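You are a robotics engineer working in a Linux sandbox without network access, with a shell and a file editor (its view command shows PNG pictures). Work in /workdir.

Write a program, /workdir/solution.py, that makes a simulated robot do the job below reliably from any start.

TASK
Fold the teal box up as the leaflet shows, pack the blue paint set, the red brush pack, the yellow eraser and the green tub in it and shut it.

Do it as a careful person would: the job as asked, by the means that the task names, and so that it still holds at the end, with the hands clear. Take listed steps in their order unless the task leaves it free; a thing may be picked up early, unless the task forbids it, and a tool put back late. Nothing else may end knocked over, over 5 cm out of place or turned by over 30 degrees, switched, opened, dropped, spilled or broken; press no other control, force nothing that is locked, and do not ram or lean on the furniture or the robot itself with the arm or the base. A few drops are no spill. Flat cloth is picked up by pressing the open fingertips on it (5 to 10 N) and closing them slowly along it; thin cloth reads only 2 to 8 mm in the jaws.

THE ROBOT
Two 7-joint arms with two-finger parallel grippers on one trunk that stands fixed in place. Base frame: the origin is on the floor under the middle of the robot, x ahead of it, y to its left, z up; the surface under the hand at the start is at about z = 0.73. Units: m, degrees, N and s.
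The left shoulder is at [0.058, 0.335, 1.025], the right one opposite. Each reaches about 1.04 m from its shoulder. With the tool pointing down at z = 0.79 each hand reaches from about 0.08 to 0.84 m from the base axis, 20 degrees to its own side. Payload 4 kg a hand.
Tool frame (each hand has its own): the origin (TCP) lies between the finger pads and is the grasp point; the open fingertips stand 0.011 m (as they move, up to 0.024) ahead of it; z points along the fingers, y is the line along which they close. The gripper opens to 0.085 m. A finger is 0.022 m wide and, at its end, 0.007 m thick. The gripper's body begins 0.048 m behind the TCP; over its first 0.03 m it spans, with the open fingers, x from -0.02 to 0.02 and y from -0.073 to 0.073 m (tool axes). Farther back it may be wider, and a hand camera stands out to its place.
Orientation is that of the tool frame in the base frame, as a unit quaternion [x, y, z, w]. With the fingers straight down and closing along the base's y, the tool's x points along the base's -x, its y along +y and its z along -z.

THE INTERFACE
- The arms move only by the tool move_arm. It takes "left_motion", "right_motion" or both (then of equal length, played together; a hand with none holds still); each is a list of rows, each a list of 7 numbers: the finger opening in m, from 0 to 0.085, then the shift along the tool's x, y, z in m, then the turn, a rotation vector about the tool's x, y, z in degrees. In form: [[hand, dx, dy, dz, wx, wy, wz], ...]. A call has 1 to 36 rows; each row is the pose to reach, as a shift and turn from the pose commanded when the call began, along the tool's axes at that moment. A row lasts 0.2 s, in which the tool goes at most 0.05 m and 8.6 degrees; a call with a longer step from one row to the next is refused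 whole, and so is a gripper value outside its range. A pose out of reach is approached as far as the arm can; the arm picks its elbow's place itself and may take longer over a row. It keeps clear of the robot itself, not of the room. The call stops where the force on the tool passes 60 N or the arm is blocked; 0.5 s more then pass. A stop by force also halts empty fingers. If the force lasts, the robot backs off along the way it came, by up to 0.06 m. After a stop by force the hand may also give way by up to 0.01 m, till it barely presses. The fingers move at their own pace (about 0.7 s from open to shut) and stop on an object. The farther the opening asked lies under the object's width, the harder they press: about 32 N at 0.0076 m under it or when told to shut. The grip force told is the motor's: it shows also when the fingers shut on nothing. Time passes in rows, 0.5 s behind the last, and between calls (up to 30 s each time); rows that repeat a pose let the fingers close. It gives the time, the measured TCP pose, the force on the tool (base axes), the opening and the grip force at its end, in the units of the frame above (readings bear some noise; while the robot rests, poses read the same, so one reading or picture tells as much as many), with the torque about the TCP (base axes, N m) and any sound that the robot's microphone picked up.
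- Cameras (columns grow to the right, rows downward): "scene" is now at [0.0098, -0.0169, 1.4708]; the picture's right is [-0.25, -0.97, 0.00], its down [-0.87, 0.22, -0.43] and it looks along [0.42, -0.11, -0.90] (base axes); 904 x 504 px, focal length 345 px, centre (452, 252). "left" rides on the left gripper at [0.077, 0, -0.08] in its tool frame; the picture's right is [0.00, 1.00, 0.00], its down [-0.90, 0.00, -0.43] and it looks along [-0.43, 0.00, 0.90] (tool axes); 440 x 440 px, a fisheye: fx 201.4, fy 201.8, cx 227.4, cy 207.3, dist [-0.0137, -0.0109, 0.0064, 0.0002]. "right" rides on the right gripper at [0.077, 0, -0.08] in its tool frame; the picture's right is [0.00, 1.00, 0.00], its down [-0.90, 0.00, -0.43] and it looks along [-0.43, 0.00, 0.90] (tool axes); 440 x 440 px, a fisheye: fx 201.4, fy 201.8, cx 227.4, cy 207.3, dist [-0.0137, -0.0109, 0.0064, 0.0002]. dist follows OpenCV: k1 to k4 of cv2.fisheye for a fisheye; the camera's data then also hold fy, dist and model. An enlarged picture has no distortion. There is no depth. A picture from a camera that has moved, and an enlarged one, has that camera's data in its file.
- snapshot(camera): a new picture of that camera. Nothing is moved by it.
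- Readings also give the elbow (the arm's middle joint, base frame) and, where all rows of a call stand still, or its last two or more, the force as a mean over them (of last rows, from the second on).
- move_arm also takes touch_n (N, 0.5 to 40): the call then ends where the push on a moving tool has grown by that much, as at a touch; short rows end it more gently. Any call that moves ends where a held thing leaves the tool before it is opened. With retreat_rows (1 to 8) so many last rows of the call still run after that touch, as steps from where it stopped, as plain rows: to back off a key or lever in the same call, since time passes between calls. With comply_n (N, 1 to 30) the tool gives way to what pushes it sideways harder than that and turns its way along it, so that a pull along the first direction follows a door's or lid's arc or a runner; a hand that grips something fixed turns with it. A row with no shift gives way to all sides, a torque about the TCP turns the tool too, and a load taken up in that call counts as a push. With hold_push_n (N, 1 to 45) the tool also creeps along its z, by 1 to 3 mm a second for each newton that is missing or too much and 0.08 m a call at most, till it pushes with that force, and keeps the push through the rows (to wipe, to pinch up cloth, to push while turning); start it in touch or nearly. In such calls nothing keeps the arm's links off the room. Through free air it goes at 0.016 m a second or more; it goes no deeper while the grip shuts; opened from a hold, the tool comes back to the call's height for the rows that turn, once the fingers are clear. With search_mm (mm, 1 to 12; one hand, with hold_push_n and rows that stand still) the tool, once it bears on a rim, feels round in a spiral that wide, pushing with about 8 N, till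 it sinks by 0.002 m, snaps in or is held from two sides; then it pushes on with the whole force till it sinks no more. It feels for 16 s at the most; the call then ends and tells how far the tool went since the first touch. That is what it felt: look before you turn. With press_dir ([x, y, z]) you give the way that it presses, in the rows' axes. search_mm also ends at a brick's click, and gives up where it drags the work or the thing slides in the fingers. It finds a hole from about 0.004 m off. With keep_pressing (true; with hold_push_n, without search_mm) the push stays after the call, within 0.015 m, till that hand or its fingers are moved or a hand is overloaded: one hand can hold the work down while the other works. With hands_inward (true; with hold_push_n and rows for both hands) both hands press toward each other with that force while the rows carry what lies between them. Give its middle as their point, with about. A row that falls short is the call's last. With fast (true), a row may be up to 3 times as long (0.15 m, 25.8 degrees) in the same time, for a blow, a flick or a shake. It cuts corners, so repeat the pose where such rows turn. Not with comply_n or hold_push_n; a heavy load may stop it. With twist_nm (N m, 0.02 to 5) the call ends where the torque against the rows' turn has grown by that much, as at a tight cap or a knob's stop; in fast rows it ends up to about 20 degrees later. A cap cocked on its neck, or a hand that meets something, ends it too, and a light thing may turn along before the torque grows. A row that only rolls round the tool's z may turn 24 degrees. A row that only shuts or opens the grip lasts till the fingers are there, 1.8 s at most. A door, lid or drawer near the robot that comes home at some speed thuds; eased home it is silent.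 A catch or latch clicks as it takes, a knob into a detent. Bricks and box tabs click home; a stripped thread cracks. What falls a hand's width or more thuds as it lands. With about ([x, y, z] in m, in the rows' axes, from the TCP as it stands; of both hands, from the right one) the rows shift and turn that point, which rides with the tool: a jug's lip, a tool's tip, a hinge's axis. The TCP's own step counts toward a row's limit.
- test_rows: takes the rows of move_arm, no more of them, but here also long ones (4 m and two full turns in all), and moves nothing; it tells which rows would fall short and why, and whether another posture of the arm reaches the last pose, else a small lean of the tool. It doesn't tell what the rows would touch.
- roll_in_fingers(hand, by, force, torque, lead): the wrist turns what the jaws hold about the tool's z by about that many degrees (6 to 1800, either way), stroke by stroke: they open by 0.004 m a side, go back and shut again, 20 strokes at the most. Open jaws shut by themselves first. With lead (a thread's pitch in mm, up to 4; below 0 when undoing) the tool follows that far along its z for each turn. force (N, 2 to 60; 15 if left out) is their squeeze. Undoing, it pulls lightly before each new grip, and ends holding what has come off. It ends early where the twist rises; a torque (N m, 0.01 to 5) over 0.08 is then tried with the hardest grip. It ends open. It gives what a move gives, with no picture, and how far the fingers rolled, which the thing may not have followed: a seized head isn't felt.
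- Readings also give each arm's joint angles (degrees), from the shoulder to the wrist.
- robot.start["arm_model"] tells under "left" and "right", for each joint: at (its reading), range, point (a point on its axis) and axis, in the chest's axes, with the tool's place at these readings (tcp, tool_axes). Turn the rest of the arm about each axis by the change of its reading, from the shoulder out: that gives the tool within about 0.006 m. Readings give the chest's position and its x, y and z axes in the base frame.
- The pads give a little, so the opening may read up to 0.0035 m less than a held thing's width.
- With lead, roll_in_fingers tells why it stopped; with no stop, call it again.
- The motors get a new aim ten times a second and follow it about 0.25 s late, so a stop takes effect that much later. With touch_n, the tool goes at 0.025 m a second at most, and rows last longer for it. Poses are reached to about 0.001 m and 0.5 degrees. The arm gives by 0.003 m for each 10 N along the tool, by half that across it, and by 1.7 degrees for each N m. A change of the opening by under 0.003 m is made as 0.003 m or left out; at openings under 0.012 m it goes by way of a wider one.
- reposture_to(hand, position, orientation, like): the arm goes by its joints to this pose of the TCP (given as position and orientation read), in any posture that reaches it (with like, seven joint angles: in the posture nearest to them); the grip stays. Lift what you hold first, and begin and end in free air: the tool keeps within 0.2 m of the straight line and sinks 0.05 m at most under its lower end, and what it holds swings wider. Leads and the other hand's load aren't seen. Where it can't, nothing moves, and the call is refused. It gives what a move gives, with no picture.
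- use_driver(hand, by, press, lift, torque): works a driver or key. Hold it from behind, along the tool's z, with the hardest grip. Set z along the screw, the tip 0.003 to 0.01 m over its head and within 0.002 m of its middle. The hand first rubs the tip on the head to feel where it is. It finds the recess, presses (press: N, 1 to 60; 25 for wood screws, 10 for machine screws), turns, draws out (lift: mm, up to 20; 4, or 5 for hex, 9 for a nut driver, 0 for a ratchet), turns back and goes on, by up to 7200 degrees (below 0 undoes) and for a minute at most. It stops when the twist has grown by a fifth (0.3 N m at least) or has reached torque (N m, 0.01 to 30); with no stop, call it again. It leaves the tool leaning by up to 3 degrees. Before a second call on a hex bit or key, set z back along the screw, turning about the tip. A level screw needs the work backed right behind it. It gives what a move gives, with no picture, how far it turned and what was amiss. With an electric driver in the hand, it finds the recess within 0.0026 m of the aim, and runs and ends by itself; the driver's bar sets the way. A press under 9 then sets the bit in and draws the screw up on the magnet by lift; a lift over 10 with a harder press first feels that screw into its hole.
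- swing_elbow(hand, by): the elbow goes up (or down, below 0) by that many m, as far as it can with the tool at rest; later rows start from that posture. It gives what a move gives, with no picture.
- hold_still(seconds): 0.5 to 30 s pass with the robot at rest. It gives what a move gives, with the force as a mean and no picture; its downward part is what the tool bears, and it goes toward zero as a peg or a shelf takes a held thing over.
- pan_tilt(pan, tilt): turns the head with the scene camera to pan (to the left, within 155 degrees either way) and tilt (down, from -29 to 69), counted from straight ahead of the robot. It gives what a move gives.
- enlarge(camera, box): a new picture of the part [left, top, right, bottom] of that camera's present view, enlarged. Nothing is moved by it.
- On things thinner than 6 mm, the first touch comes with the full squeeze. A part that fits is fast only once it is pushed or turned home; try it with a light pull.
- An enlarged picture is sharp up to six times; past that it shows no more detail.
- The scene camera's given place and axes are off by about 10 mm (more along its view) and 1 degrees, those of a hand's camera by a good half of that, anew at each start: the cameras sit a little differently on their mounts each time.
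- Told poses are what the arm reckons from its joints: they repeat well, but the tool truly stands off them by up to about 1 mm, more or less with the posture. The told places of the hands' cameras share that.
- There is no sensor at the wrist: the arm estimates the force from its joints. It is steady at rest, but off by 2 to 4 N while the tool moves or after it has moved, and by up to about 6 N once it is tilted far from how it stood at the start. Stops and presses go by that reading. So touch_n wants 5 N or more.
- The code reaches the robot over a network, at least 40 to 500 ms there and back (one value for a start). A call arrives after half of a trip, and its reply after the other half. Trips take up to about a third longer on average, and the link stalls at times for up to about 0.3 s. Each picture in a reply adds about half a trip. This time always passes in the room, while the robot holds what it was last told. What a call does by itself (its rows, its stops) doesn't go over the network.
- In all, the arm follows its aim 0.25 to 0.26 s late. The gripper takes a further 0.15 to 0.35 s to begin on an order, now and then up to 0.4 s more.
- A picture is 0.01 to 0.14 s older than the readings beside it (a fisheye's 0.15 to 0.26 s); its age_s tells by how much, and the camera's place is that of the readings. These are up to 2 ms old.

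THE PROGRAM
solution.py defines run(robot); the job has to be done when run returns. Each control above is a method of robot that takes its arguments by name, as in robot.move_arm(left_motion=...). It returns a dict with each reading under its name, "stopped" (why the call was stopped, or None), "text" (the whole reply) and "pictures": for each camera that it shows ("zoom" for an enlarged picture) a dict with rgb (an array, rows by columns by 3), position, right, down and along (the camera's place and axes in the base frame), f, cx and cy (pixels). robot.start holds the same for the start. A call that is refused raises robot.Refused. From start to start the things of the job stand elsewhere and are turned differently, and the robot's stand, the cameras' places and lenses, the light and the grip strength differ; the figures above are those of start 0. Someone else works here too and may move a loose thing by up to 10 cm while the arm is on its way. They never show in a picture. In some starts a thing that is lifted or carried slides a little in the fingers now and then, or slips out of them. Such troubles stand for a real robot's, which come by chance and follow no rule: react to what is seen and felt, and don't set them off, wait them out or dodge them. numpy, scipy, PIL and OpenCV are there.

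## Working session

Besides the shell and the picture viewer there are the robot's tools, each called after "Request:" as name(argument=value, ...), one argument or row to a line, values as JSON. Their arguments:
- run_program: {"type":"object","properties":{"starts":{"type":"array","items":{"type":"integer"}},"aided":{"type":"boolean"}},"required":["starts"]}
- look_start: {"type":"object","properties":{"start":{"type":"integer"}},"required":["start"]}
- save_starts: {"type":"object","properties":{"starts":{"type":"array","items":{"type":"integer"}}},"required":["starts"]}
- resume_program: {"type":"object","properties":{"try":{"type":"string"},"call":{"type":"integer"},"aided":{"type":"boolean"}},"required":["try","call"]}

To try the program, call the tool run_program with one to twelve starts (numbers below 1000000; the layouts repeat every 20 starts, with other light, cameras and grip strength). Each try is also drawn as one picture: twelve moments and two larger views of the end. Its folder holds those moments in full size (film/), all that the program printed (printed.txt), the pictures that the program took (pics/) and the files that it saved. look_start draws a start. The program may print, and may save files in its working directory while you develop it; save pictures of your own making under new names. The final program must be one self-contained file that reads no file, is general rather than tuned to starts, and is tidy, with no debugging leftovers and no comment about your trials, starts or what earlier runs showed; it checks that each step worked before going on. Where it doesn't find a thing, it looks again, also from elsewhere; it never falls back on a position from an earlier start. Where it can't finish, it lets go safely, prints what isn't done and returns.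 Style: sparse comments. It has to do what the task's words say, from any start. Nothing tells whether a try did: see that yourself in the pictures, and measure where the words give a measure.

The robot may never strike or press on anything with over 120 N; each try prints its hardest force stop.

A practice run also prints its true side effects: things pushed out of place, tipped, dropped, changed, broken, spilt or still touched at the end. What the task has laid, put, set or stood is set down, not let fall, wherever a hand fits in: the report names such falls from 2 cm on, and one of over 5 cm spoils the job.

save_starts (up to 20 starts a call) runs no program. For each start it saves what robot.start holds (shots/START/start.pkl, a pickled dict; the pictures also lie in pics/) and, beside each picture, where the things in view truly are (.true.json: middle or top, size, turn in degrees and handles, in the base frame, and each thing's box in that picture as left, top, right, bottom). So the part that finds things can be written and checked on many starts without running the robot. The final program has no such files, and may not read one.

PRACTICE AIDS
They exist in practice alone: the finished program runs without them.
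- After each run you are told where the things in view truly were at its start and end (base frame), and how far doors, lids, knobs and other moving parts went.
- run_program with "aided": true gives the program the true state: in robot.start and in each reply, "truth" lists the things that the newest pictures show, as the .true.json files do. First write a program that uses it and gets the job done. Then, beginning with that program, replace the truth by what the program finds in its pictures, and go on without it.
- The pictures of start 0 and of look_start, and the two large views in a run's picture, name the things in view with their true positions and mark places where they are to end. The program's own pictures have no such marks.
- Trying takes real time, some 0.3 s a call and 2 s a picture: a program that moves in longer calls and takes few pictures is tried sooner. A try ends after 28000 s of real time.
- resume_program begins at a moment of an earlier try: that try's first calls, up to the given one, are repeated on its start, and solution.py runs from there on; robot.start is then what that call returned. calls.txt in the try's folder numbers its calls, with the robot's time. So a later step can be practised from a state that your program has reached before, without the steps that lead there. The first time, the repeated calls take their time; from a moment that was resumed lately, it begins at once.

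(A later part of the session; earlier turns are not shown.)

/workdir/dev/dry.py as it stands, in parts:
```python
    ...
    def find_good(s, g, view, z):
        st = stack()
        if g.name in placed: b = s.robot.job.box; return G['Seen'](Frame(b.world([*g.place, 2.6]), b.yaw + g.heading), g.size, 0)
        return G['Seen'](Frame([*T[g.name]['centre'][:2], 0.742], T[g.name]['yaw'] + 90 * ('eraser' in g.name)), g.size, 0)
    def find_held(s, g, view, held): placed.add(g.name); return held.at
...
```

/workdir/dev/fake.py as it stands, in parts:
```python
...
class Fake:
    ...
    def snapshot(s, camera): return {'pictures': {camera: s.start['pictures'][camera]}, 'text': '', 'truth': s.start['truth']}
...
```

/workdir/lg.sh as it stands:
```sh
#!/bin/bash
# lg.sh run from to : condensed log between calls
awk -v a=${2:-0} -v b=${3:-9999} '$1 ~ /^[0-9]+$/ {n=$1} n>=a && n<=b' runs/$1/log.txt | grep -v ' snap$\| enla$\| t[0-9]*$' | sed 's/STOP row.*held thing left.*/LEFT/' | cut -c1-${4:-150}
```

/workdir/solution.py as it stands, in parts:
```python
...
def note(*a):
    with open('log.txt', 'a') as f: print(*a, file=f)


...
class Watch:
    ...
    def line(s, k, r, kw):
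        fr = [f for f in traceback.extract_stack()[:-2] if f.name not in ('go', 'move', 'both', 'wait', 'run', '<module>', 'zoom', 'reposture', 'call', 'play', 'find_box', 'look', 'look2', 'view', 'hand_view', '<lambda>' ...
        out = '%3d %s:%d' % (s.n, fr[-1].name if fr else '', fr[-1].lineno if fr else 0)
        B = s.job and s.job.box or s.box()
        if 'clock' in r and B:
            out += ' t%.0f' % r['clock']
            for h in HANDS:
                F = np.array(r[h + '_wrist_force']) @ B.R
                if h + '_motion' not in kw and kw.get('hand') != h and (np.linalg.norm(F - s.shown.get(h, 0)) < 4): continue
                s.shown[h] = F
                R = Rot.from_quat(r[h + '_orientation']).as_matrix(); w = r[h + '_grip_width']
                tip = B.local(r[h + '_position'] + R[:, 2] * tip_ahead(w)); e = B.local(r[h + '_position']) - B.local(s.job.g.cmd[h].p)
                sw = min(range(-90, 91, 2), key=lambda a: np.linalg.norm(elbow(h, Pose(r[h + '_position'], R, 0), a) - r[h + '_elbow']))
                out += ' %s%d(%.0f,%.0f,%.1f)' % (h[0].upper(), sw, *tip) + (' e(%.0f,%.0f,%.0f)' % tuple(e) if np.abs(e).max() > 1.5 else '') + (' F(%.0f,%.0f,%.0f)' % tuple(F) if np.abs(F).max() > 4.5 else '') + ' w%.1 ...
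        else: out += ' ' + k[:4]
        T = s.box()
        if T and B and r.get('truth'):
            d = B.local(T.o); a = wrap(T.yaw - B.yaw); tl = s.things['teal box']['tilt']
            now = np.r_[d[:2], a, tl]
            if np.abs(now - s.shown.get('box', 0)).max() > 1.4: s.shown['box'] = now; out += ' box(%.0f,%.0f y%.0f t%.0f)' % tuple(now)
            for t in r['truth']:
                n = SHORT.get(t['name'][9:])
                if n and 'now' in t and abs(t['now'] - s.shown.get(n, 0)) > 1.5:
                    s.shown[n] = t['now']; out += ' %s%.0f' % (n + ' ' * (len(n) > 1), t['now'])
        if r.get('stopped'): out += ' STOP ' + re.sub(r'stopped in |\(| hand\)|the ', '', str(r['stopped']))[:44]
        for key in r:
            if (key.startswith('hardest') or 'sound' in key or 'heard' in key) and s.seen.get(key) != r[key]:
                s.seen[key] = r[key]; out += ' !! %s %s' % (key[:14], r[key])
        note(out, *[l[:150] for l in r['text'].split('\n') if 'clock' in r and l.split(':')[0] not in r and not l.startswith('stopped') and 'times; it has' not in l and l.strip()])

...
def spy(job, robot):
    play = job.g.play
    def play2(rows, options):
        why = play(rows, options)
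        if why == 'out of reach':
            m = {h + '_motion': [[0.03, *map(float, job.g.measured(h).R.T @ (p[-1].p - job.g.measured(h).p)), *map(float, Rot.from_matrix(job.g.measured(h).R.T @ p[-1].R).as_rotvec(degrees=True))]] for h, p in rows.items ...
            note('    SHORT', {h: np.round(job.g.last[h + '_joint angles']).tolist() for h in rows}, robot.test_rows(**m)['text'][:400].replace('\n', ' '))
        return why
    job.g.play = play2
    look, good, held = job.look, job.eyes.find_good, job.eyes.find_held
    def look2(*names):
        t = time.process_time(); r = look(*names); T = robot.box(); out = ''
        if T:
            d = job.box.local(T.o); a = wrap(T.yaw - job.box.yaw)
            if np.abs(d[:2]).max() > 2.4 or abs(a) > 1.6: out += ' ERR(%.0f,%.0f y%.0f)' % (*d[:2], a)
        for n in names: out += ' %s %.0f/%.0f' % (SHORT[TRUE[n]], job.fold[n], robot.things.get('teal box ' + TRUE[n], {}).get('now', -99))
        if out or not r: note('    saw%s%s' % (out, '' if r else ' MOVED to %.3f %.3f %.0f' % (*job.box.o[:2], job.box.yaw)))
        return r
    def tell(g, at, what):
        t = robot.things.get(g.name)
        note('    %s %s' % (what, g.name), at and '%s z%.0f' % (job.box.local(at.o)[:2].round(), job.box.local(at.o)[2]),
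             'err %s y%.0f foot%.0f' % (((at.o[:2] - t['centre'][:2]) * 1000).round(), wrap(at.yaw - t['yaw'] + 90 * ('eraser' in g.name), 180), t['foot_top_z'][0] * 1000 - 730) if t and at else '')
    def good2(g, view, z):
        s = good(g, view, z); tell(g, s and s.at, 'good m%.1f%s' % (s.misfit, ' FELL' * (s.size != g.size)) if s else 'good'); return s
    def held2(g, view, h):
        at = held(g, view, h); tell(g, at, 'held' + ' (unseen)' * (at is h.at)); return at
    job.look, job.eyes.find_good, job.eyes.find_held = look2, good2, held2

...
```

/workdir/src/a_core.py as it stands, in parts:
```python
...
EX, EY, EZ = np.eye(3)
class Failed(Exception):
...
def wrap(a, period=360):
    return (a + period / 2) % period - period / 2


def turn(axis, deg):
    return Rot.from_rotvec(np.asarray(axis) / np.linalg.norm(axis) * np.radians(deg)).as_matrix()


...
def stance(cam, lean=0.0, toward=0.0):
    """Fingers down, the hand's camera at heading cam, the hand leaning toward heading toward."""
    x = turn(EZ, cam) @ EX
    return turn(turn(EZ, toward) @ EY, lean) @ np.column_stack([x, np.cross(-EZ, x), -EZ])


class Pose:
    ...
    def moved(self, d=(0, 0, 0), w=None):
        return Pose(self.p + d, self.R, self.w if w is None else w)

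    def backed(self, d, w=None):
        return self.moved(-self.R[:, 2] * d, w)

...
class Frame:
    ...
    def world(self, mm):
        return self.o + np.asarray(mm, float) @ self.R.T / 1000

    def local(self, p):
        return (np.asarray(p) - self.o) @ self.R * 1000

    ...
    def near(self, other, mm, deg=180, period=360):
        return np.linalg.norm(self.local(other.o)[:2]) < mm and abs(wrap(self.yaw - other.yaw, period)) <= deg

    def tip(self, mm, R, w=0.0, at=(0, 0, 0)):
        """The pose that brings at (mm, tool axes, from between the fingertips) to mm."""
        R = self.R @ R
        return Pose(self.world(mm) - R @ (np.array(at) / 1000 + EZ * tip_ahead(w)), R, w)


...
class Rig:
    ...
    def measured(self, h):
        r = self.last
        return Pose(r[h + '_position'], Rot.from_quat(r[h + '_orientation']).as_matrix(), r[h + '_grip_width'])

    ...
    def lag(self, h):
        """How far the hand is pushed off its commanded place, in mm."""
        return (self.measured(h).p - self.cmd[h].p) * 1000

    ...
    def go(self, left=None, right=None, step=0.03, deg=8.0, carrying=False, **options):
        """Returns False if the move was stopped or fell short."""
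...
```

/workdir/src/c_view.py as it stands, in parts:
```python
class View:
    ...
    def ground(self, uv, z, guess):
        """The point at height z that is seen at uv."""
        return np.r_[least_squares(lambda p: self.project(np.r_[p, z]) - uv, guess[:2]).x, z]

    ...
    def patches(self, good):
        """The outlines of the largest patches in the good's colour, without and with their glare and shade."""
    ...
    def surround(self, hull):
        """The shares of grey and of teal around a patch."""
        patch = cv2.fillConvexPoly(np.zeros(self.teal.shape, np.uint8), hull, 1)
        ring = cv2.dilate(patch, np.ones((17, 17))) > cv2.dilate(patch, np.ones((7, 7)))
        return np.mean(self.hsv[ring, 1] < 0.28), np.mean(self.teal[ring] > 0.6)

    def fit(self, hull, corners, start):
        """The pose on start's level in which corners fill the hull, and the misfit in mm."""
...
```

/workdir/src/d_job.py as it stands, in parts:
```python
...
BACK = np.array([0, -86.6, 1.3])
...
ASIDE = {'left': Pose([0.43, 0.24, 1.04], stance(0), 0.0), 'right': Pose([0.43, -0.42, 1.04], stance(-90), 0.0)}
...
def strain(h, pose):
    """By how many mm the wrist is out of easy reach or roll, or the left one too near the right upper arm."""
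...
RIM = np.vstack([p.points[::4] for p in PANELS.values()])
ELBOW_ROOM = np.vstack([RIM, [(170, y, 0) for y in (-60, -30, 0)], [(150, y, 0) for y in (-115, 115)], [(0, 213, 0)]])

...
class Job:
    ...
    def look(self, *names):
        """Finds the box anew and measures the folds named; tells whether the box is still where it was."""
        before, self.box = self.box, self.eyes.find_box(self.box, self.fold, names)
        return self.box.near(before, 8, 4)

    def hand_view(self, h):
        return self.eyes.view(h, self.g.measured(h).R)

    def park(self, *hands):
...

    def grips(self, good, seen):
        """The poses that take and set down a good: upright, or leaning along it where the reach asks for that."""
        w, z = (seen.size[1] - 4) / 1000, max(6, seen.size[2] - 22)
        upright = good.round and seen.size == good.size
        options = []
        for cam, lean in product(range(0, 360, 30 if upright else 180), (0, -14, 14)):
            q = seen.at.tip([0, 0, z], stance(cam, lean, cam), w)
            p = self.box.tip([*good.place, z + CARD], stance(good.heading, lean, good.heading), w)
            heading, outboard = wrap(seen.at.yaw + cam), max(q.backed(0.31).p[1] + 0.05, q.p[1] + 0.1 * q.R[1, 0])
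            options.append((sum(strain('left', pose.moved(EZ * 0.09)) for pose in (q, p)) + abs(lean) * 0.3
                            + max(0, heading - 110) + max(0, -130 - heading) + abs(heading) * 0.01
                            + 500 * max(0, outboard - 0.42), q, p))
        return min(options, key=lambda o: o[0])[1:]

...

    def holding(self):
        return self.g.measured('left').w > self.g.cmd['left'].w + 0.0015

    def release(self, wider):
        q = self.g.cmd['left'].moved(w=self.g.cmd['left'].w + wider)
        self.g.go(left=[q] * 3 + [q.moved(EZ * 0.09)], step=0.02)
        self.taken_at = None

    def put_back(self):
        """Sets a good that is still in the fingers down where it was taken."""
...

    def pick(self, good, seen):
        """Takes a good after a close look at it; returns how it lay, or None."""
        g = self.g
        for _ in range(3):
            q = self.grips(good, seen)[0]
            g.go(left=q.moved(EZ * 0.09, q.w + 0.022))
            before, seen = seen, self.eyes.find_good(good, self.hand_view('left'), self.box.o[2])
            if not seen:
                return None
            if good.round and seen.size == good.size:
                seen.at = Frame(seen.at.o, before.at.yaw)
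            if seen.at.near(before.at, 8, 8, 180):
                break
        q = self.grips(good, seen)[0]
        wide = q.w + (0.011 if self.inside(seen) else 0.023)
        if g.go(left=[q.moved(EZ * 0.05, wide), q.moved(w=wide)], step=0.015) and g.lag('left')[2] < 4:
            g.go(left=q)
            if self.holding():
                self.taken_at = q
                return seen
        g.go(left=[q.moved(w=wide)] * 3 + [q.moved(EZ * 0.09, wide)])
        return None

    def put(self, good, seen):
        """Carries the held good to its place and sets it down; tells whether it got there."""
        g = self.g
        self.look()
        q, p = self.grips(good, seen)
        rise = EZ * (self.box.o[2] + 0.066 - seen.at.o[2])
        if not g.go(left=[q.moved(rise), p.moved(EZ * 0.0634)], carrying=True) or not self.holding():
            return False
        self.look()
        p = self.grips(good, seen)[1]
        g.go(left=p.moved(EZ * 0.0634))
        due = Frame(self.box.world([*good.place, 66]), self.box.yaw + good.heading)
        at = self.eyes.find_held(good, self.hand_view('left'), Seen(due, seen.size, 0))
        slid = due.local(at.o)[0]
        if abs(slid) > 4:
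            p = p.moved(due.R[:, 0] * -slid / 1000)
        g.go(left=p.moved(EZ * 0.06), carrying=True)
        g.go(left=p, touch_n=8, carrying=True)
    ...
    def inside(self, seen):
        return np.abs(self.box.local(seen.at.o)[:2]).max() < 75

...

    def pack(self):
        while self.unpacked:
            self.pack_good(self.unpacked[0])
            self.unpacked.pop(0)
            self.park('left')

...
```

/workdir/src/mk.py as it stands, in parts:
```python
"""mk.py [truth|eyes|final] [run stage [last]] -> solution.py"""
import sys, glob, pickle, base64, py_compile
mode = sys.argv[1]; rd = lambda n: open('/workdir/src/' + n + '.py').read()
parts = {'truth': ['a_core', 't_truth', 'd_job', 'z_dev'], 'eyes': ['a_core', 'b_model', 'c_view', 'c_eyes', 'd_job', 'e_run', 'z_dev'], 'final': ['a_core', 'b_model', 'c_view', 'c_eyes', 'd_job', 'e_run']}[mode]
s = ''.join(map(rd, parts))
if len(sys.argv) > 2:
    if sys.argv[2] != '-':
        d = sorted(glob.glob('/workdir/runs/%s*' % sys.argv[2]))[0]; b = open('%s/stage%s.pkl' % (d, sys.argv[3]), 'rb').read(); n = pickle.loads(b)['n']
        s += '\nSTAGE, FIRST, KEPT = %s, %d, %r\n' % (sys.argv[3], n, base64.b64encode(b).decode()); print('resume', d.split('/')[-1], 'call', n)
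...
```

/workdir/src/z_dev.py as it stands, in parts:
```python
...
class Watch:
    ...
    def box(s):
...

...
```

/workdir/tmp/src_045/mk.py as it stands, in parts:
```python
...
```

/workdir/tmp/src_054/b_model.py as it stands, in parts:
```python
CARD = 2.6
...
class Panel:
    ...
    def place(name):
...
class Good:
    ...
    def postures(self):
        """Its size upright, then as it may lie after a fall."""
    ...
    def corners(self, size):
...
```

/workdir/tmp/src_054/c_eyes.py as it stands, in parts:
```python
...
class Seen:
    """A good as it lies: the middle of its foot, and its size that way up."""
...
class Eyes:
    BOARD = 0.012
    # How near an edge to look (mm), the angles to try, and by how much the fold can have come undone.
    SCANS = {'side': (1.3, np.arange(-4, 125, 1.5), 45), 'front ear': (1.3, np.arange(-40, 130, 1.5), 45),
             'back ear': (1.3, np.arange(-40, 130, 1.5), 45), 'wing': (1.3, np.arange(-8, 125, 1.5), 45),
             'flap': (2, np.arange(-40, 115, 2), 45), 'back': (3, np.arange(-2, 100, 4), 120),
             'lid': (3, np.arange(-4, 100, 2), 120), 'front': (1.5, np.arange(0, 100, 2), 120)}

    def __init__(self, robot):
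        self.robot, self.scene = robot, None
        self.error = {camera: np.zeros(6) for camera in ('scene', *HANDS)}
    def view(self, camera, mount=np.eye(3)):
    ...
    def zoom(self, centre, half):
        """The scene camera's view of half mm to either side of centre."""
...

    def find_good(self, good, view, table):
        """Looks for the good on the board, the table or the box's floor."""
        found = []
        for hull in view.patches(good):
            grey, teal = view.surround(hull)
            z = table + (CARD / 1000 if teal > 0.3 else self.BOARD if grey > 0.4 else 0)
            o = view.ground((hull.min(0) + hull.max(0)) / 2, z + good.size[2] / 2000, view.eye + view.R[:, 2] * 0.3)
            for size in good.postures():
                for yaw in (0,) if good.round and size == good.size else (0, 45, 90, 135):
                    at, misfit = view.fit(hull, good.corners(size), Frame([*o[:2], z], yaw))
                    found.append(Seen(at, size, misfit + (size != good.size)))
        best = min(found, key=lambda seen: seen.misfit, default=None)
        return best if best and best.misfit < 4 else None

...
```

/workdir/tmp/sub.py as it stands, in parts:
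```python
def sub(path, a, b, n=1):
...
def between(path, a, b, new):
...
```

```bash
cd /workdir && r=$(ls runs | tail -1) && echo $r && (grep -A12 -m1 bend_flap runs/$r/log.txt; awk '/== stage 8/{f=1} f' runs/$r/log.txt) | grep -v 'enla$\|snap$' | cut -c1-140
```

```text
057_start16
221 bend_flap:1109 t582 R60(1,-240,195.8) w84.9
222 pinch:1047 t584 R60(1,-232,185.6) w3.3 g27 P-5 L22
223 bend_flap:1111 t591 R24(1,-280,56.9) e(1,2,0) w3.3 g28 P123 L9
224 bend_flap:1112 t600
225 bend_flap:1113 t602 R24(1,-238,155.6) w2.7 g27 P81 L16
226 bend_flap:1115 t604 R24(0,-197,215.6) w39.9 P73
227 bend_flap:1116 t606 R28(-0,-331,301.3) w39.9 B13
    saw B 12/13 L 18/16 P 72/73
    saw P 72/73
230 park:735 t609 L20(-4,31,53.5) e(-4,-130,-58) w48.9 box(-1,2 y0 t0) STOP row 3 left: held thing left tool; commanded 
231 park:735 t612 L8(0,171,109.8) w48.9
== stage 8 shut (after call 291)
    saw B 15/13 L 15/17 P 73/73 W- 89/88 W+ 88/88
293 shut:1254 t714 L28(-1,98,31.2) w59.7 R16(-0,-341,72.2) w0.0 g27
294 shut:1256 t717 R14(-1,-209,160.5) w0.0 g24 box(1,1 y0 t0) L29
295 shut:1257 t721 R38(-1,-139,38.9) w0.0 g23 L26 B40
296 shut:1259 t724 R14(-0,-93,58.3) w0.0 g23 B90
297 shut:1261 t728
298 shut:1262 t732 R24(-0,-29,77.3) w0.0 g23 L68
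299 shut:1264 t736 L32(-0,81,141.7) w59.7
300 shut:1265 t737 L30(-0,71,104.2) w59.7
301 shut:1266 t740 R20(-0,-99,26.0) w0.0 g27 L65
302 shut:1268 t743 L32(-0,46,67.0) w60.0 B86 P95 EB- 89 L82
303 shut:1269 t746 L30(-0,83,41.8) w60.0 box(1,3 y0 t0) B90 P88 L92
304 shut:1270 t750
305 shut:1271 t752 L30(-0,191,157.6) w59.7 R12(0,-231,148.8) w0.0 g27
306 shut:1272 t756
    saw B 87/90 L 92/92
308 :0 t758 box(2,-1 y0 t0)
END 0.5 B 89.9 L 91.7 P 88.5 W- 87.8 W+ 87.7 S- 89.5 S+ 89.5 lid z 50.0
310 :0 t789
END 30 B 89.9 L 91.7 P 88.5 W- 87.8 W+ 87.7 S- 89.5 S+ 89.5 lid z 50.0
```

```bash
cd /workdir; for r in runs/05[345]*; do grep -H -B1 -A4 'put:.*held thing left' $r/log.txt | sed 's/STOP row.*held thing left.*/LEFT/' | grep -v 'enla$\|snap$' | cut -c1-150; done; grep -H 'held ' runs/05[345]*/log.txt | grep -v STOP | awk '{print}' | cut -c6-120 | awk -F'[][]' '{split($2,a," "); if (a[1]>6||a[1]<-6) print}' | grep 'brush\|paint'
```

```text
runs/054_start7/log.txt:352 put:1153 t842 L(84,284,73.4) e(84,339,1) w22.1 LEFT
runs/054_start7/log.txt-353 park:698 t845 L(-1,169,110.7) w22.1
runs/054_start7/log.txt-    good m0.3 red brush pack [ 99. 340.] z12 err [1. 1.] y-0 foot12
runs/054_start7/log.txt-355 pick:1129 t848 L(98,340,109.6) w43.9
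runs/055_start0/log.txt:244 put:1199 t680 L18(81,186,70.4) e(81,244,-2) w22.4 LEFT
runs/055_start0/log.txt-245 park:735 t684 L6(0,170,109.7) w22.4
runs/055_start0/log.txt-    good m0.3 red brush pack [103. 240.] z0 err [2. 0.] y-1 foot0
runs/055_start0/log.txt-247 pick:1175 t688 L20(102,239,98.1) w44.6
--
runs/055_start0/log.txt:267 put:1199 t722 L26(160,369,72.5) e(159,372,1) w46.9 R18(1,-329,299.4) w39.9 LEFT
runs/055_start0/log.txt-268 park:735 t725 L6(-0,170,110.4) w46.9
runs/055_start0/log.txt-    good m0.4 blue paint set [183. 424.] z12 err [ 3. -0.] y-1 foot12
runs/055_start0/log.txt-270 pick:1175 t730 L28(184,423,111.3) e(1,-1,-2) w70.9
runs/055_start17/log.txt:234 put:1199 t588 L20(10,56,72.2) e(10,114,0) w22.4 box(-1,0 y0 t0) LEFT
runs/055_start17/log.txt-235 park:735 t592 L8(0,170,110.0) w22.4
runs/055_start17/log.txt-    good m0.3 red brush pack [ 14. 111.] z0 err [1. 0.] y0 foot0
runs/055_start17/log.txt-237 pick:1175 t595 L20(13,112,98.1) w44.5
```

```bash
cd /workdir && cat > tmp/e1.py <<'EOF'
exec(open('/workdir/tmp/sub.py').read())
sub('J', """ELBOW_ROOM =""", """WALL_TOPS = np.array([(x, y, 52) for t in range(-80, 81, 4) for x, y in ((t, 80), (t, 87), (-81, t), (81, t), (t, -83))
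                      if y > -83 or abs(x) > 26])
ELBOW_ROOM =""")
between('J', "    def grips(self, good, seen):", "    def holding(self):", '''    def clash(self, q):
        """By how many mm the fingers, slightly open at q, overlap the box's walls."""
        x, y, z = ((self.box.world(WALL_TOPS) - q.p) @ q.R).T * 1000
        return max(0, np.min([18 - abs(x), q.w * 500 + 25 - abs(y), 24 - z], 0).max())

    def grips(self, good, seen):
        """The poses that take and set down a good: upright, or leaning along it where the reach asks for that."""
        w, z = (seen.size[1] - 4) / 1000, max(6, seen.size[2] - 22)
        upright = good.round and seen.size == good.size
        options = []
        for cam, lean in product(range(0, 360, 30 if upright else 180), (0, -14, 14)):
            q = seen.at.tip([0, 0, z], stance(cam, lean, cam), w)
            p = self.box.tip([*good.place, z + CARD], stance(good.heading, lean, good.heading), w)
            heading, outboard = wrap(seen.at.yaw + cam), max(q.backed(0.31).p[1] + 0.05, q.p[1] + 0.1 * q.R[1, 0])
            options.append((sum(strain('left', pose.moved(EZ * 0.09)) for pose in (q, p)) + abs(lean) * 0.3
                            + max(0, heading - 110) + max(0, -130 - heading) + abs(heading) * 0.01
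                            + 500 * max(0, outboard - 0.42) + 5 * self.clash(q), q, p))
        return min(options, key=lambda o: o[0])[1:]

    def locate(self, good):
        """Looks for a good with the scene camera, then with the left hand's from several places."""
        z = self.box.o[2]
        for centre in ([0.53, 0.2, z], self.box.o):
            seen = self.eyes.find_good(good, self.eyes.zoom(np.array(centre), 430), z)
            if seen:
                return seen
        for x, y in (self.box.o[:2] + [0, 0.08], (0.5, 0.12), (0.45, 0.28), (0.62, 0.2)):
            self.g.go(left=Pose([x, y, z + 0.2], stance(0), 0.08))
            seen = self.eyes.find_good(good, self.hand_view('left'), z)
            if seen:
                return seen
        return None

    def inspect(self, good, seen):
        """Looks at a good from right above it, till it is seen where it is expected."""
        for _ in range(3):
            q = self.grips(good, seen)[0]
            self.g.go(left=q.moved(EZ * 0.09, q.w + 0.022))
            before, seen = seen, self.eyes.find_good(good, self.hand_view('left'), self.box.o[2])
            if seen and good.round and seen.size == good.size:
                seen.at = Frame(seen.at.o, before.at.yaw)
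            if not seen or seen.at.near(before.at, 8, 8, 180):
                break
        return seen

    def clear_wall(self):
        """Gets a fallen good away from the front wall: the box pushes off one outside, and is tipped for one inside."""
        g = self.g

        def at(y=0, z=0, tilt=0, w=0.0):
            R = turn(EX, tilt)
            return self.box.tip(BACK + R @ ([-15, 83 + y, 34 + z] - BACK), R @ stance(0), w)

        rest = g.cmd['right']
        g.go(left=[g.cmd['left'].moved(EZ * 0.05), ASIDE['left']])
        self.look()
        g.go(right=[at(z=160, w=0.036), at(z=40, w=0.036)])
        g.go(right=at(w=0.036), step=0.012)
        g.go(right=at())
        if 0.005 < g.measured('right').w < 0.013:
            g.go(right=[at(-20), at(38), at()], step=0.012)
            g.go(right=[at(tilt=48 - abs(a)) for a in range(-48, 49, 6)], step=0.012)
        g.go(right=[at(w=0.036)] * 3 + [at(z=160, w=0.036), rest])
        self.look()

''')
between('J', "    def pick(self, good, seen):", "    def pack(self):", '''    def pick(self, good, seen):
        g, q = self.g, self.grips(good, seen)[0]
        wide = q.w + (0.011 if self.box.near(seen.at, 170) else 0.023)
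        if g.go(left=[q.moved(EZ * 0.05, wide), q.moved(w=wide)], step=0.015) and g.lag('left')[2] < 4:
            g.go(left=q)
            if self.holding():
                self.taken_at = q
                return True
        g.go(left=[q.moved(w=wide)] * 3 + [q.moved(EZ * 0.09, wide)])
        return False

    def put(self, good, seen):
        """Carries the held good squarely over the front wall and sets it down; tells whether it got there."""
        g = self.g
        self.look()
        q, p = self.grips(good, seen)
        rise, high = EZ * max(0.01, self.box.o[2] + 0.066 - seen.at.o[2]), p.moved(EZ * 0.0634)
        ahead = self.box.R @ EY * np.clip(self.box.local(seen.at.o)[1] - good.place[1], 0, 150 - good.place[1]) / 1000
        if not g.go(left=[q.moved(rise), high.moved(ahead), high], carrying=True) or not self.holding():
            return False
        self.look()
        p = self.grips(good, seen)[1]
        g.go(left=p.moved(EZ * 0.0634))
        due = Frame(self.box.world([*good.place, 66]), self.box.yaw + good.heading)
        at = self.eyes.find_held(good, self.hand_view('left'), Seen(due, seen.size, 0))
        slid = due.local(at.o)[0]
        if abs(slid) > 4:
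            p = p.moved(due.R[:, 0] * -slid / 1000)
        g.go(left=p.moved(EZ * 0.06), carrying=True)
        g.go(left=p, touch_n=8, carrying=True)
        if g.measured('left').p[2] > p.p[2] + 0.014:
            return False
        self.release(0.009)
        return True

    def in_place(self, good, seen):
        """Whether a good lies on the floor at its place, or behind that."""
        x, y, z = self.box.local(seen.at.o) - [*good.place, 0]
        askew = abs(wrap(seen.at.yaw - self.box.yaw - good.heading, 180)) * (not good.round)
        return abs(x) < 12 and -42 < y < 10 and z < 8 and askew < 12

    def pack_good(self, good):
        seen, cleared = None, 0
        for _ in range(8):
            seen = seen or self.locate(good)
            if seen and not self.in_place(good, seen):
                seen = self.inspect(good, seen)
            if seen and self.in_place(good, seen):
                return
            if not seen or self.clash(self.grips(good, seen)[0]):
                cleared += 1
                if cleared > 2:
                    break
                self.clear_wall()
            elif self.pick(good, seen) and self.put(good, seen):
                seen = self.eyes.find_good(good, self.hand_view('left'), self.box.o[2])
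                if seen:
                    continue
            self.put_back()
            self.park('left')
            seen = None
        raise Failed('packing the ' + good.name)

''')
between('E', "    def find_good(self, good, view, table):", "        best = min(found", '''    def find_good(self, good, view, table):
        """Looks for the good on the board, the table, the box's floor or its wall."""
        found = []
        for hull in view.patches(good):
            grey, teal = view.surround(hull)
            for level in (CARD, 53) if teal > 0.3 else (12 * (grey > 0.4),):
                z = table + level / 1000
                o = view.ground((hull.min(0) + hull.max(0)) / 2, z + good.size[2] / 2000, view.eye + view.R[:, 2] * 0.3)
                for size in good.postures()[:1 if level > 12 else None]:
                    for yaw in (0,) if good.round and size == good.size else (0, 45, 90, 135):
                        at, misfit = view.fit(hull, good.corners(size), Frame([*o[:2], z], yaw))
                        found.append(Seen(at, size, misfit + (size != good.size or level > 12)))
''')
sub('E', "    BOARD = 0.012\n", "")
EOF
python3 tmp/e1.py && python3 src/mk.py eyes && python3 dev/dry.py 1 4 2>&1 | tail; cat dev/dry.py | head -70
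```

```text
1489 lines
                                                                                                                                                                                             ~~~~~~~~^^^^^^^^^^
KeyError: 'centre'

dry 1 243 calls, 693 s
call 99 hands 14 mm attempt:1321>fold_ears:956>fold_ear_pair:943>crease:867><lambda>:943>bend_ear:935>play2:1465>play:143
'now', -99)) for n in ('back wall', 'lid', 'lid flap', 'right lid wing', 'left lid wing', 'right side', 'left side')) + ' lid z %.1f' % (T('lid')['centre'][2] * 1000 - 730)
                                                                                                                                                                                             ~~~~~~~~^^^^^^^^^^
KeyError: 'centre'

dry 4 244 calls, 700 s
"""python3 dev/dry.py starts...: kinematic dry run of solution.py with stubbed eyes"""
import sys, os, json, glob, runpy, traceback, numpy as np
sys.path.insert(0, '/workdir/dev'); from fake import Fake
os.makedirs('/workdir/tmp/dry', exist_ok=True); os.chdir('/workdir/tmp/dry')
for n in map(int, sys.argv[1:]):
    open('log.txt', 'w'); G = runpy.run_path('/workdir/solution.py'); G = G['run'].__globals__; f = Fake(n); T = {t['name']: t for t in f.start['truth']}
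    E, J, Frame = G['Eyes'], G['Job'], G['Frame']; placed = set()
    def stack(): return [x.name for x in traceback.extract_stack()]
    def find_box(s, box, fold, names):
        st = stack()
        for k in names:
            fold[k] = {'flap': 80 if 'fold_lid' in st or 'shut' in st else 5, 'back': 0 if fold['lid'] < 5 and fold['back'] < 5 else 40, 'lid': 22 if fold['lid'] < 5 else 15,
                       'front': 90 if 'front_stands' in st else 40, 'inner': 26}.get(k, 88)
        if 'shut' in st and s.robot.n > getattr(s, 'n0', 1e9) + 8: fold.update(back=90, lid=90)
        if 'shut' in st and not hasattr(s, 'n0'): s.n0 = s.robot.n
        return box
    def find_good(s, g, view, z):
        st = stack()
        if g.name in placed: b = s.robot.job.box; return G['Seen'](Frame(b.world([*g.place, 2.6]), b.yaw + g.heading), g.size, 0)
        return G['Seen'](Frame([*T[g.name]['centre'][:2], 0.742], T[g.name]['yaw'] + 90 * ('eraser' in g.name)), g.size, 0)
    def find_held(s, g, view, held): placed.add(g.name); return held.at
    E.calibrate = lambda s, box, views: box; E.find_box, E.find_good, E.find_held = find_box, find_good, find_held
    J.holding = lambda s: True; pinch = J.pinch; J.pinch = lambda s, q: pinch(s, q) or True
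    lag = G['Rig'].lag; G['Rig'].lag = lambda s, h: {'hold': np.array([0, 0, 8.]), 'bend_top': np.array([0, 0, 22.]), '<dictcomp>': np.array([6. * G['SIDE'][h], 0, 0]), 'carry': np.array([6. * G['SIDE'][h], 0, 0])}.get(stack()[-3], lag(s, h))
    G['run'](f); print('dry', n, '%d calls, %.0f s' % (f.n, f.t))
```

```bash
cd /workdir && cat > tmp/e1.py <<'EOF'
exec(open('/workdir/tmp/sub.py').read())
sub('Z', "T('lid')['centre'][2]", "T('lid').get('centre', [0] * 3)[2]")
sub('Z', "    job.g.play = play2\n", """    job.g.play = play2
    go, drops = job.g.go, dict(globals().get('DROPS', {}))
    def go2(left=None, right=None, **kw):
        name = job.unpacked and job.unpacked[0].name.split()[1]
        if kw.get('carrying') and isinstance(left, list) and len(left) == 3 and name in drops:
            y = drops.pop(name); q = left[2].moved(job.box.R @ EY * (y - job.unpacked[0].place[1]) / 1000); note('    DROP', name, y)
            go(left=left[:2] + [q]); go(left=[q.moved(w=q.w + 0.02)] * 4); job.g.cmd['left'] = q.moved(w=q.w + 0.02); go(left=q); robot.snapshot(camera='scene')
            t = robot.things[job.unpacked[0].name]; note('    lies', job.box.local(t['centre']).round(), 'tilt', t.get('tilt'), 'yaw', t['yaw']); return False
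        return go(left, right, **kw)
    job.g.go = go2
""")
sub('Z', "('go', 'move',", "('go', 'go2', 'move',")
EOF
python3 tmp/e1.py && python3 src/mk.py eyes 055_start2 7 && echo "DROPS = dict(brush=108, paint=44, eraser=83, tub=95)" >> solution.py
```

```text
resume 055_start2 call 237
1500 lines
```

Request:
resume_program(
  try="055_start2",
  call=237,
  aided=true,
)

```text
start 2: the program ran to its end; ended at 962 s after 132 calls; force stops 0; side effects: box putty was dropped, not set down; yellow eraser was let fall 6 cm into its place; picture: runs/058_start2/film.png
truly, at the start (base frame, m): teal box middle [0.481, -0.108, 0.731], turned -171.0 degrees; blue paint set middle [0.541, 0.208, 0.752], turned -108.0 degrees; teal box inside top [0.482, -0.11, 0.733], turned -171.0 degrees; red brush pack middle [0.625, 0.181, 0.751], turned -108.0 degrees; yellow eraser middle [0.462, 0.278, 0.751], turned -108.0 degrees; green tub middle [0.436, 0.198, 0.76], turned -108.0 degrees; starter goods board middle [0.53, 0.211, 0.736], turned -108.0 degrees; teal box right side middle [0.376, -0.125, 0.731], turned to -0.0 degrees (shut 90.0, open 0.0); teal box front wall middle [0.464, 0.003, 0.731], turned to -0.0 degrees (shut 90.0, open 0.0); teal box wall top middle [0.46, 0.031, 0.731], turned to -0.0 degrees (shut 90.0, open 0.0); teal box right front ear middle [0.358, -0.014, 0.731], turned to -0.0 degrees (shut 90.0, open 0.0); teal box left side middle [0.587, -0.091, 0.731], turned to -0.0 degrees (shut 90.0, open 0.0); teal box back wall middle [0.499, -0.219, 0.731], turned to -0.0 degrees (shut 90.0, open 0.0); teal box inner wall middle [0.455, 0.06, 0.731], turned to -0.0 degrees (shut 90.0, open 0.0); teal box left front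 ear middle [0.57, 0.02, 0.731], turned to -0.0 degrees (shut 90.0, open 0.0); teal box right back ear middle [0.393, -0.235, 0.731], turned to 0.0 degrees (shut 90.0, open 0.0)
truly, at the end (base frame, m): teal box middle [0.459, -0.199, 0.731], turned 176.0 degrees; blue paint set middle [0.458, -0.228, 0.743], turned 176.0 degrees; teal box inside top [0.459, -0.2, 0.733], turned 176.0 degrees; red brush pack middle [0.455, -0.267, 0.742], turned 176.0 degrees; yellow eraser middle [0.435, -0.159, 0.742], turned -6.0 degrees; green tub middle [0.492, -0.166, 0.751], turned -6.0 degrees; teal box wall top middle [0.466, -0.115, 0.783], turned to 84.7 degrees (shut 90.0, open 0.0); teal box front wall middle [0.466, -0.112, 0.757], turned to 89.5 degrees (shut 90.0, open 0.0); teal box inner wall middle [0.466, -0.119, 0.758], turned to 94.5 degrees (shut 90.0, open 0.0); teal box lid flap middle [0.465, -0.122, 0.756], turned to 88.9 degrees (shut 90.0, open 0.0); teal box right front ear middle [0.414, -0.111, 0.757], turned to 89.6 degrees (shut 90.0, open 0.0); teal box back wall middle [0.453, -0.285, 0.757], turned to 90.5 degrees (shut 90.0, open 0.0); teal box left back ear middle [0.506, -0.286, 0.757], turned to 90.0 degrees (shut 90.0, open 0.0); teal box right back ear middle [0.4, -0.277, 0.757], turned to 90.0 degrees (shut 90.0, open 0.0); teal box lid middle [0.459, -0.203, 0.78], turned to 91.4 degrees (shut 90.0, open 0.0); teal box left lid wing middle [0.537, -0.207, 0.76], turned to 87.9 degrees (shut 90.0, open 0.0)
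truly, parts that move: teal box right side turns from 90 (shut) to 0 (open) degrees: -0 at the start, -0 to 146.4 on the way, 88.9 at the end; teal box front wall turns from 90 (shut) to 0 (open) degrees: -0 at the start, -0.1 to 91.2 on the way, 89.5 at the end; teal box wall top turns from 90 (shut) to 0 (open) degrees: -0 at the start, -1.5 to 94.8 on the way, 84.7 at the end; teal box right front ear turns from 90 (shut) to 0 (open) degrees: -0 at the start, -27.9 to 155.3 on the way, 89.6 at the end; teal box left side turns from 90 (shut) to 0 (open) degrees: -0 at the start, -0 to 142.6 on the way, 88.9 at the end; teal box back wall turns from 90 (shut) to 0 (open) degrees: -0 at the start, -0.8 to 90.5 on the way, 90.5 at the end; teal box inner wall turns from 90 (shut) to 0 (open) degrees: -0 at the start, -0 to 110 on the way, 94.5 at the end; teal box left front ear turns from 90 (shut) to 0 (open) degrees: -0 at the start, -17.9 to 148.7 on the way, 89.6 at the end
```

```bash
cd /workdir && r=$(ls runs | tail -1) && echo $r && cat runs/$r/log.txt | grep -v 'enla$\|snap$\| go2:\|park:\|put:\|release:' | sed 's/STOP row.*held thing left.*/LEFT/' | cut -c1-130 | head -120
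```

```text
058_start2
238 :0 t656 T90 F89 I89 EF+ 90 EF- 90 S+ 89 S- 89 P80 EB+ 91 EB- 91
239 restore:1453 snap box(-3,2 y-0 t0)
== stage 7 pack (after call 239)
    good m0.2 red brush pack [137. 392.] z12 err [ 1. -0.] y0 foot12
241 inspect:1164 t660 L-4(137,392,109.6) w44.0 W+ 87 W- 87 L17
    good m0.3 red brush pack [137. 391.] z12 err [ 1. -1.] y-0 foot12
243 pick:1212 t663 L-6(137,391,19.8) w44.0
244 pick:1213 t664 L-6(137,391,17.8) w25.6 g8
    DROP brush 108
    lies [  1. 109.   9.] tilt 0 yaw 176.0
    good m0.4 red brush pack [  2. 108.] z0 err [ 1. -1.] y-0 foot0
252 inspect:1164 t680 L10(1,108,98.0) w44.4
    good m0.3 red brush pack [  1. 108.] z0 err [-0. -1.] y-0 foot0
254 clear_wall:1181 t684 L4(-62,437,286.5) w0.0 g20 B13
256 clear_wall:1183 t691 R26(-15,83,75.7) e(0,0,2) w36.0
257 clear_wall:1184 t692 R26(-15,84,35.3) w36.0
258 clear_wall:1185 t694 R24(-15,83,35.8) e(0,0,2) w9.6 g23
259 clear_wall:1187 t697 R26(-15,84,36.0) e(0,1,2) w9.6 g24 I91 B11
260 clear_wall:1188 t705 R24(-15,84,36.2) e(0,1,2) w9.6 g24
261 clear_wall:1189 t712 R20(3,-330,301.1) e(-0,1,2) w39.6 T88
    good m0.3 red brush pack [  0. 137.] z0 err [0. 0.] y0 foot0
265 inspect:1164 t720 L8(-0,137,98.3) w43.6
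    good m0.4 red brush pack [ -0. 136.] z0 err [-0. -1.] y0 foot0
267 pick:1212 t723 L6(-1,136,8.9) e(-0,-0,2) w32.8
268 pick:1213 t724 L6(-1,136,6.1) w25.6 g9
    held red brush pack [ -1. -59.] z66 err [-0. -2.] y-0 foot67
    good m0.3 red brush pack [  0. -57.] z3 err [ 1. -1.] y-0 foot3
    good m0.4 blue paint set [ 50. 413.] z12 err [ 1. -0.] y0 foot12
280 inspect:1164 t745 L2(52,413,112.8) w70.4
    good m0.4 blue paint set [ 51. 412.] z12 err [ 1. -1.] y-0 foot12
282 pick:1212 t748 L2(51,412,22.8) w70.4
283 pick:1213 t750 L2(51,412,18.2) w52.0 g18
    DROP paint 44
    lies [ 0. 44. 13.] tilt 0 yaw 175.0
    good m1.9 blue paint set [ 5. 42.] z3 err [ 5. -2.] y1 foot3
291 inspect:1164 t767 L20(5,42,102.5) w70.4
    good m0.5 blue paint set [-1. 44.] z3 err [-1. -0.] y1 foot3
293 clear_wall:1181 t772 L6(-63,437,287.3) e(1,-0,2) w0.0 g17
295 clear_wall:1183 t778 R24(-15,83,75.2) w35.6
296 clear_wall:1184 t780 R24(-14,83,35.2) w35.6
297 clear_wall:1185 t781 R24(-14,83,35.3) e(1,0,2) w9.6 g24 I93
298 clear_wall:1187 t784 R24(-14,83,35.2) w9.6 g24
299 clear_wall:1188 t792 R24(-14,83,35.8) e(1,0,2) w9.6 g24 T86 I94 EB- 83 EB+ 83 B13
300 clear_wall:1189 t798 R18(5,-328,300.5) w39.6
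    good blue paint set None 
    good m1.7 blue paint set [  5. -33.] z3 err [ 5. -3.] y1 foot3
    good m0.3 yellow eraser [-38. 478.] z12 err [1. 0.] y1 foot12
307 inspect:1164 t810 L14(-38,477,111.5) w62.0
    good m0.7 yellow eraser [-39. 477.] z12 err [-0. -1.] y0 foot12
309 pick:1212 t813 L14(-38,475,21.1) e(0,-2,-1) w62.0
310 pick:1213 t815 L14(-38,476,17.8) w43.2 g6
    DROP eraser 83
    lies [-29.  38.  12.] tilt 180 yaw -7.0
317 set_elbow:202 t828 L10(-0,169,109.3) w40.0
    good m0.5 yellow eraser [-26.  38.] z3 err [ 3. -1.] y2 foot3
    good m0.3 green tub [-57. 396.] z12 err [ 1. -0.] y-76 foot12
321 inspect:1164 t834 L20(-58,396,121.0) w54.0
    good m0.3 green tub [-57. 395.] z12 err [ 1. -1.] y-66 foot12
323 pick:1212 t838 L20(-59,394,31.1) e(-2,-0,1) w54.0
324 pick:1213 t839 L20(-58,394,28.6) e(-2,-0,1) w35.6 g18
    DROP tub 95
    lies [ 29. 109.  18.] tilt 90 yaw -4.0
    good m1.7 FELL green tub [ 28. 107.] z3 err [-2. -2.] y-89 foot-3
332 inspect:1164 t852 L8(28,107,109.1) w54.5
    good m3.7 green tub [ 30. 119.] z0 err [ 2. 10.] y9 foot-3
334 inspect:1164 t854 L8(30,120,107.4) w54.5
    good m1.4 green tub [ 30. 107.] z3 err [ 0. -2.] y6 foot-3
336 inspect:1164 t856 L8(30,107,110.6) w54.5
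    good m3.7 green tub [ 30. 120.] z0 err [ 1. 11.] y9 foot-3
338 pick:1212 t859 L8(30,121,15.1) w43.6
339 pick:1213 t861 L8(30,121,14.3) w35.2 g18
    held green tub [31. 46.] z66 err [3. 9.] y84 foot62
    good m3.8 green tub [30. 45.] z3 err [2. 8.] y-1 foot-1
== stage 8 shut (after call 349)
    saw B 13/13 L 17/16 P 80/80 W- 87/87 W+ 87/87
351 shut:1287 t884 L30(-1,98,31.0) w60.4 R10(-0,-341,71.1) w0.0 g19
352 shut:1289 t888 R10(-1,-209,161.2) w0.0 g20 L31
353 shut:1290 t892 R30(-0,-139,41.1) w0.0 g14 L26 B41 EB+ 85 EB- 85
354 shut:1292 t894 R10(0,-92,59.1) w0.0 g14 B90 EB+ 90 EB- 90
355 shut:1294 t899
356 shut:1295 t903 R20(1,-29,78.0) e(1,0,2) w0.0 g14 L68
357 shut:1297 t907 L34(0,80,141.2) e(0,-1,-2) w60.4
358 shut:1298 t909 L34(0,71,103.6) w60.4
359 shut:1299 t912 R14(-1,-98,27.3) w0.0 g20 L65
360 shut:1301 t915 L34(0,45,65.9) w60.8 B88 P98 L80
361 shut:1302 t918 L34(0,83,41.2) w60.8 box(-2,2 y1 t0) B90 P89 L91
362 shut:1303 t922
363 shut:1304 t924 L34(-0,190,157.5) w60.4 R6(0,-230,149.5) w0.0 g20
364 shut:1305 t928
    saw B 89/90 L 91/91
366 :0 t931 box(-2,-0 y0 t0)
END 0.5 B 90.5 L 91.4 P 88.9 W- 87.2 W+ 87.2 S- 88.9 S+ 88.9 lid z 50.0
368 :0 t962
END 30 B 90.5 L 91.4 P 88.9 W- 87.2 W+ 87.2 S- 88.9 S+ 88.9 lid z 50.0
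```

```bash
cd /workdir; ./lg.sh 058_start2 324 349 150 | grep -v '^    good'; cat tmp/t12.py; ls runs/058_start2/pics | tail -40 | grep png | tr '\n' ' '
```

```text
324 pick:1213 t839 L20(-58,394,28.6) e(-2,-0,1) w35.6 g18
    DROP tub 95
326 put:1227 t844 L8(29,95,81.8) w35.6 g18
327 put:1227 t846 L8(29,95,84.3) w52.4
328 put:1227 t848 L8(29,95,81.3) w32.4
    lies [ 29. 109.  18.] tilt 90 yaw -4.0
330 park:737 t850 L8(-0,170,110.5) w32.4
332 inspect:1164 t852 L8(28,107,109.1) w54.5
334 inspect:1164 t854 L8(30,120,107.4) w54.5
336 inspect:1164 t856 L8(30,107,110.6) w54.5
338 pick:1212 t859 L8(30,121,15.1) w43.6
339 pick:1213 t861 L8(30,121,14.3) w35.2 g18
341 put:1227 t864 L10(29,48,80.0) w35.2 g18
343 put:1231 t867 L10(29,48,79.9) w35.2 g18
    held green tub [31. 46.] z66 err [3. 9.] y84 foot62
345 put:1237 t868 L10(29,48,76.5) w35.2 g18
346 put:1238 t871 L10(29,48,17.2) w35.2 g18
347 release:1197 t874 L10(29,47,108.4) w41.6
349 park:737 t877 L8(0,171,110.3) w41.6
== stage 8 shut (after call 349)
exec(open('/workdir/dev/vis.py').read())
d='/workdir/runs/'+sys.argv[1]; I=load(sys.argv[1]); k=pickle.load(open(sorted(glob.glob(d+'/stage*.pkl'))[-1],'rb'))
ims=[]
for a in sys.argv[2:]:
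    n,gi=map(int,a.split(':')); i=[i for i in I if i['n']==n][0]; v=View(i['pic'],np.array(k['error'][i['camera']]),i['mount']); g=GOODS[gi]
    im=np.ascontiguousarray(v.picture['rgb'][...,::-1]); s=Eyes(None).find_good(g,v,0.73)
    for hull in v.patches(g): cv2.polylines(im,[hull],True,(0,255,255),1)
    if s:
        print(n,s.misfit,s.size)
        for u,w in v.project(s.at.world(g.corners(s.size))): cv2.circle(im,(int(u),int(w)),1,(0,0,255),-1)
    ims.append(cv2.resize(im,None,fx=440/im.shape[0],fy=440/im.shape[0]))
cv2.imwrite('/workdir/tmp/a.png',np.hstack(ims))
354_left.png 357_zoom.png 361_scene.png 364_zoom.png 366_zoom.png 368_left.png 371_zoom.png 375_scene.png 377_zoom.png 379_left.png 381_left.png 383_left.png 386_zoom.png 388_zoom.png 390_left.png 394_left.png 396_zoom.png 412_zoom.png 414_scene.png 416_scene.png 
```

```bash
cd /workdir && python3 tmp/t12.py 058_start2 333:3 335:3 348:3
```

```text
333 3.744083242799398 (36, 36, 37)
335 1.4305811575938994 (36, 36, 37)
348 3.8232643127133255 (36, 36, 37)
```

View /workdir/tmp/a.png

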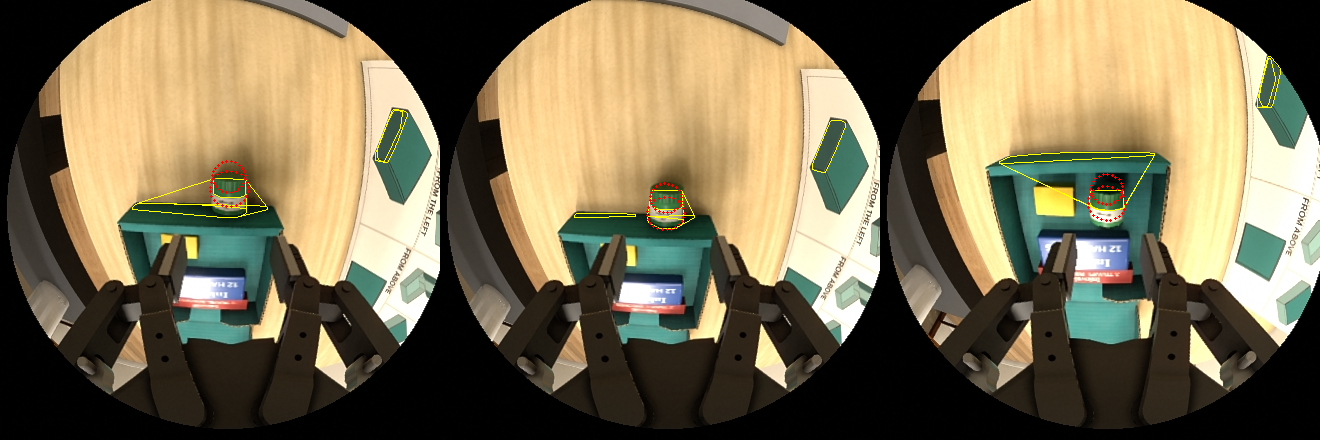

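```bash
cd /workdir && cat > tmp/e1.py <<'EOF'
exec(open('/workdir/tmp/sub.py').read())
between('J', "    def inspect(self, good, seen):", "    def clear_wall(self):", '''    def inspect(self, good, seen):
        """Looks at a good from right above it, and again where it isn't as expected."""
        sights = []
        for _ in range(3):
            q = self.grips(good, seen)[0]
            self.g.go(left=q.moved(EZ * 0.09, q.w + 0.022))
            before, seen = seen, self.eyes.find_good(good, self.hand_view('left'), self.box.o[2])
            if not seen:
                return None
            if good.round and seen.size == good.size:
                seen.at = Frame(seen.at.o, before.at.yaw)
            if seen.at.near(before.at, 8, 8, 180):
                return seen
            sights.append(seen)
        return min(sights, key=lambda seen: seen.misfit)

''')
between('J', "    def pack_good(self, good):", "    def pack(self):", '''    def pack_good(self, good):
        """A good that slips is taken up and set down again, even where it fell into its place."""
        seen, fell, cleared = None, False, 0
        for _ in range(8):
            seen = seen or self.locate(good)
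            if seen and not fell and self.in_place(good, seen):
                return
            seen, fell = seen and self.inspect(good, seen), False
            if not seen or self.clash(self.grips(good, seen)[0]):
                if cleared == 2:
                    break
                cleared += 1
                self.clear_wall()
            elif self.pick(good, seen):
                fell = not self.put(good, seen)
                seen = not fell and self.eyes.find_good(good, self.hand_view('left'), self.box.o[2])
                if seen:
                    continue
            self.put_back()
            self.park('left')
            seen = None
        raise Failed('packing the ' + good.name)

''')
EOF
python3 tmp/e1.py && sed -n '/def pack_good/,/def pack(self)/p' src/d_job.py | head -5; python3 src/mk.py eyes && python3 dev/dry.py 1 2>&1 | tail -3
```

```text
    def pack_good(self, good):
        """A good that slips is taken up and set down again, even where it fell into its place."""
        seen, fell, cleared = None, False, 0
        for _ in range(8):
            seen = seen or self.locate(good)
1503 lines
dry 1 244 calls, 723 s
```

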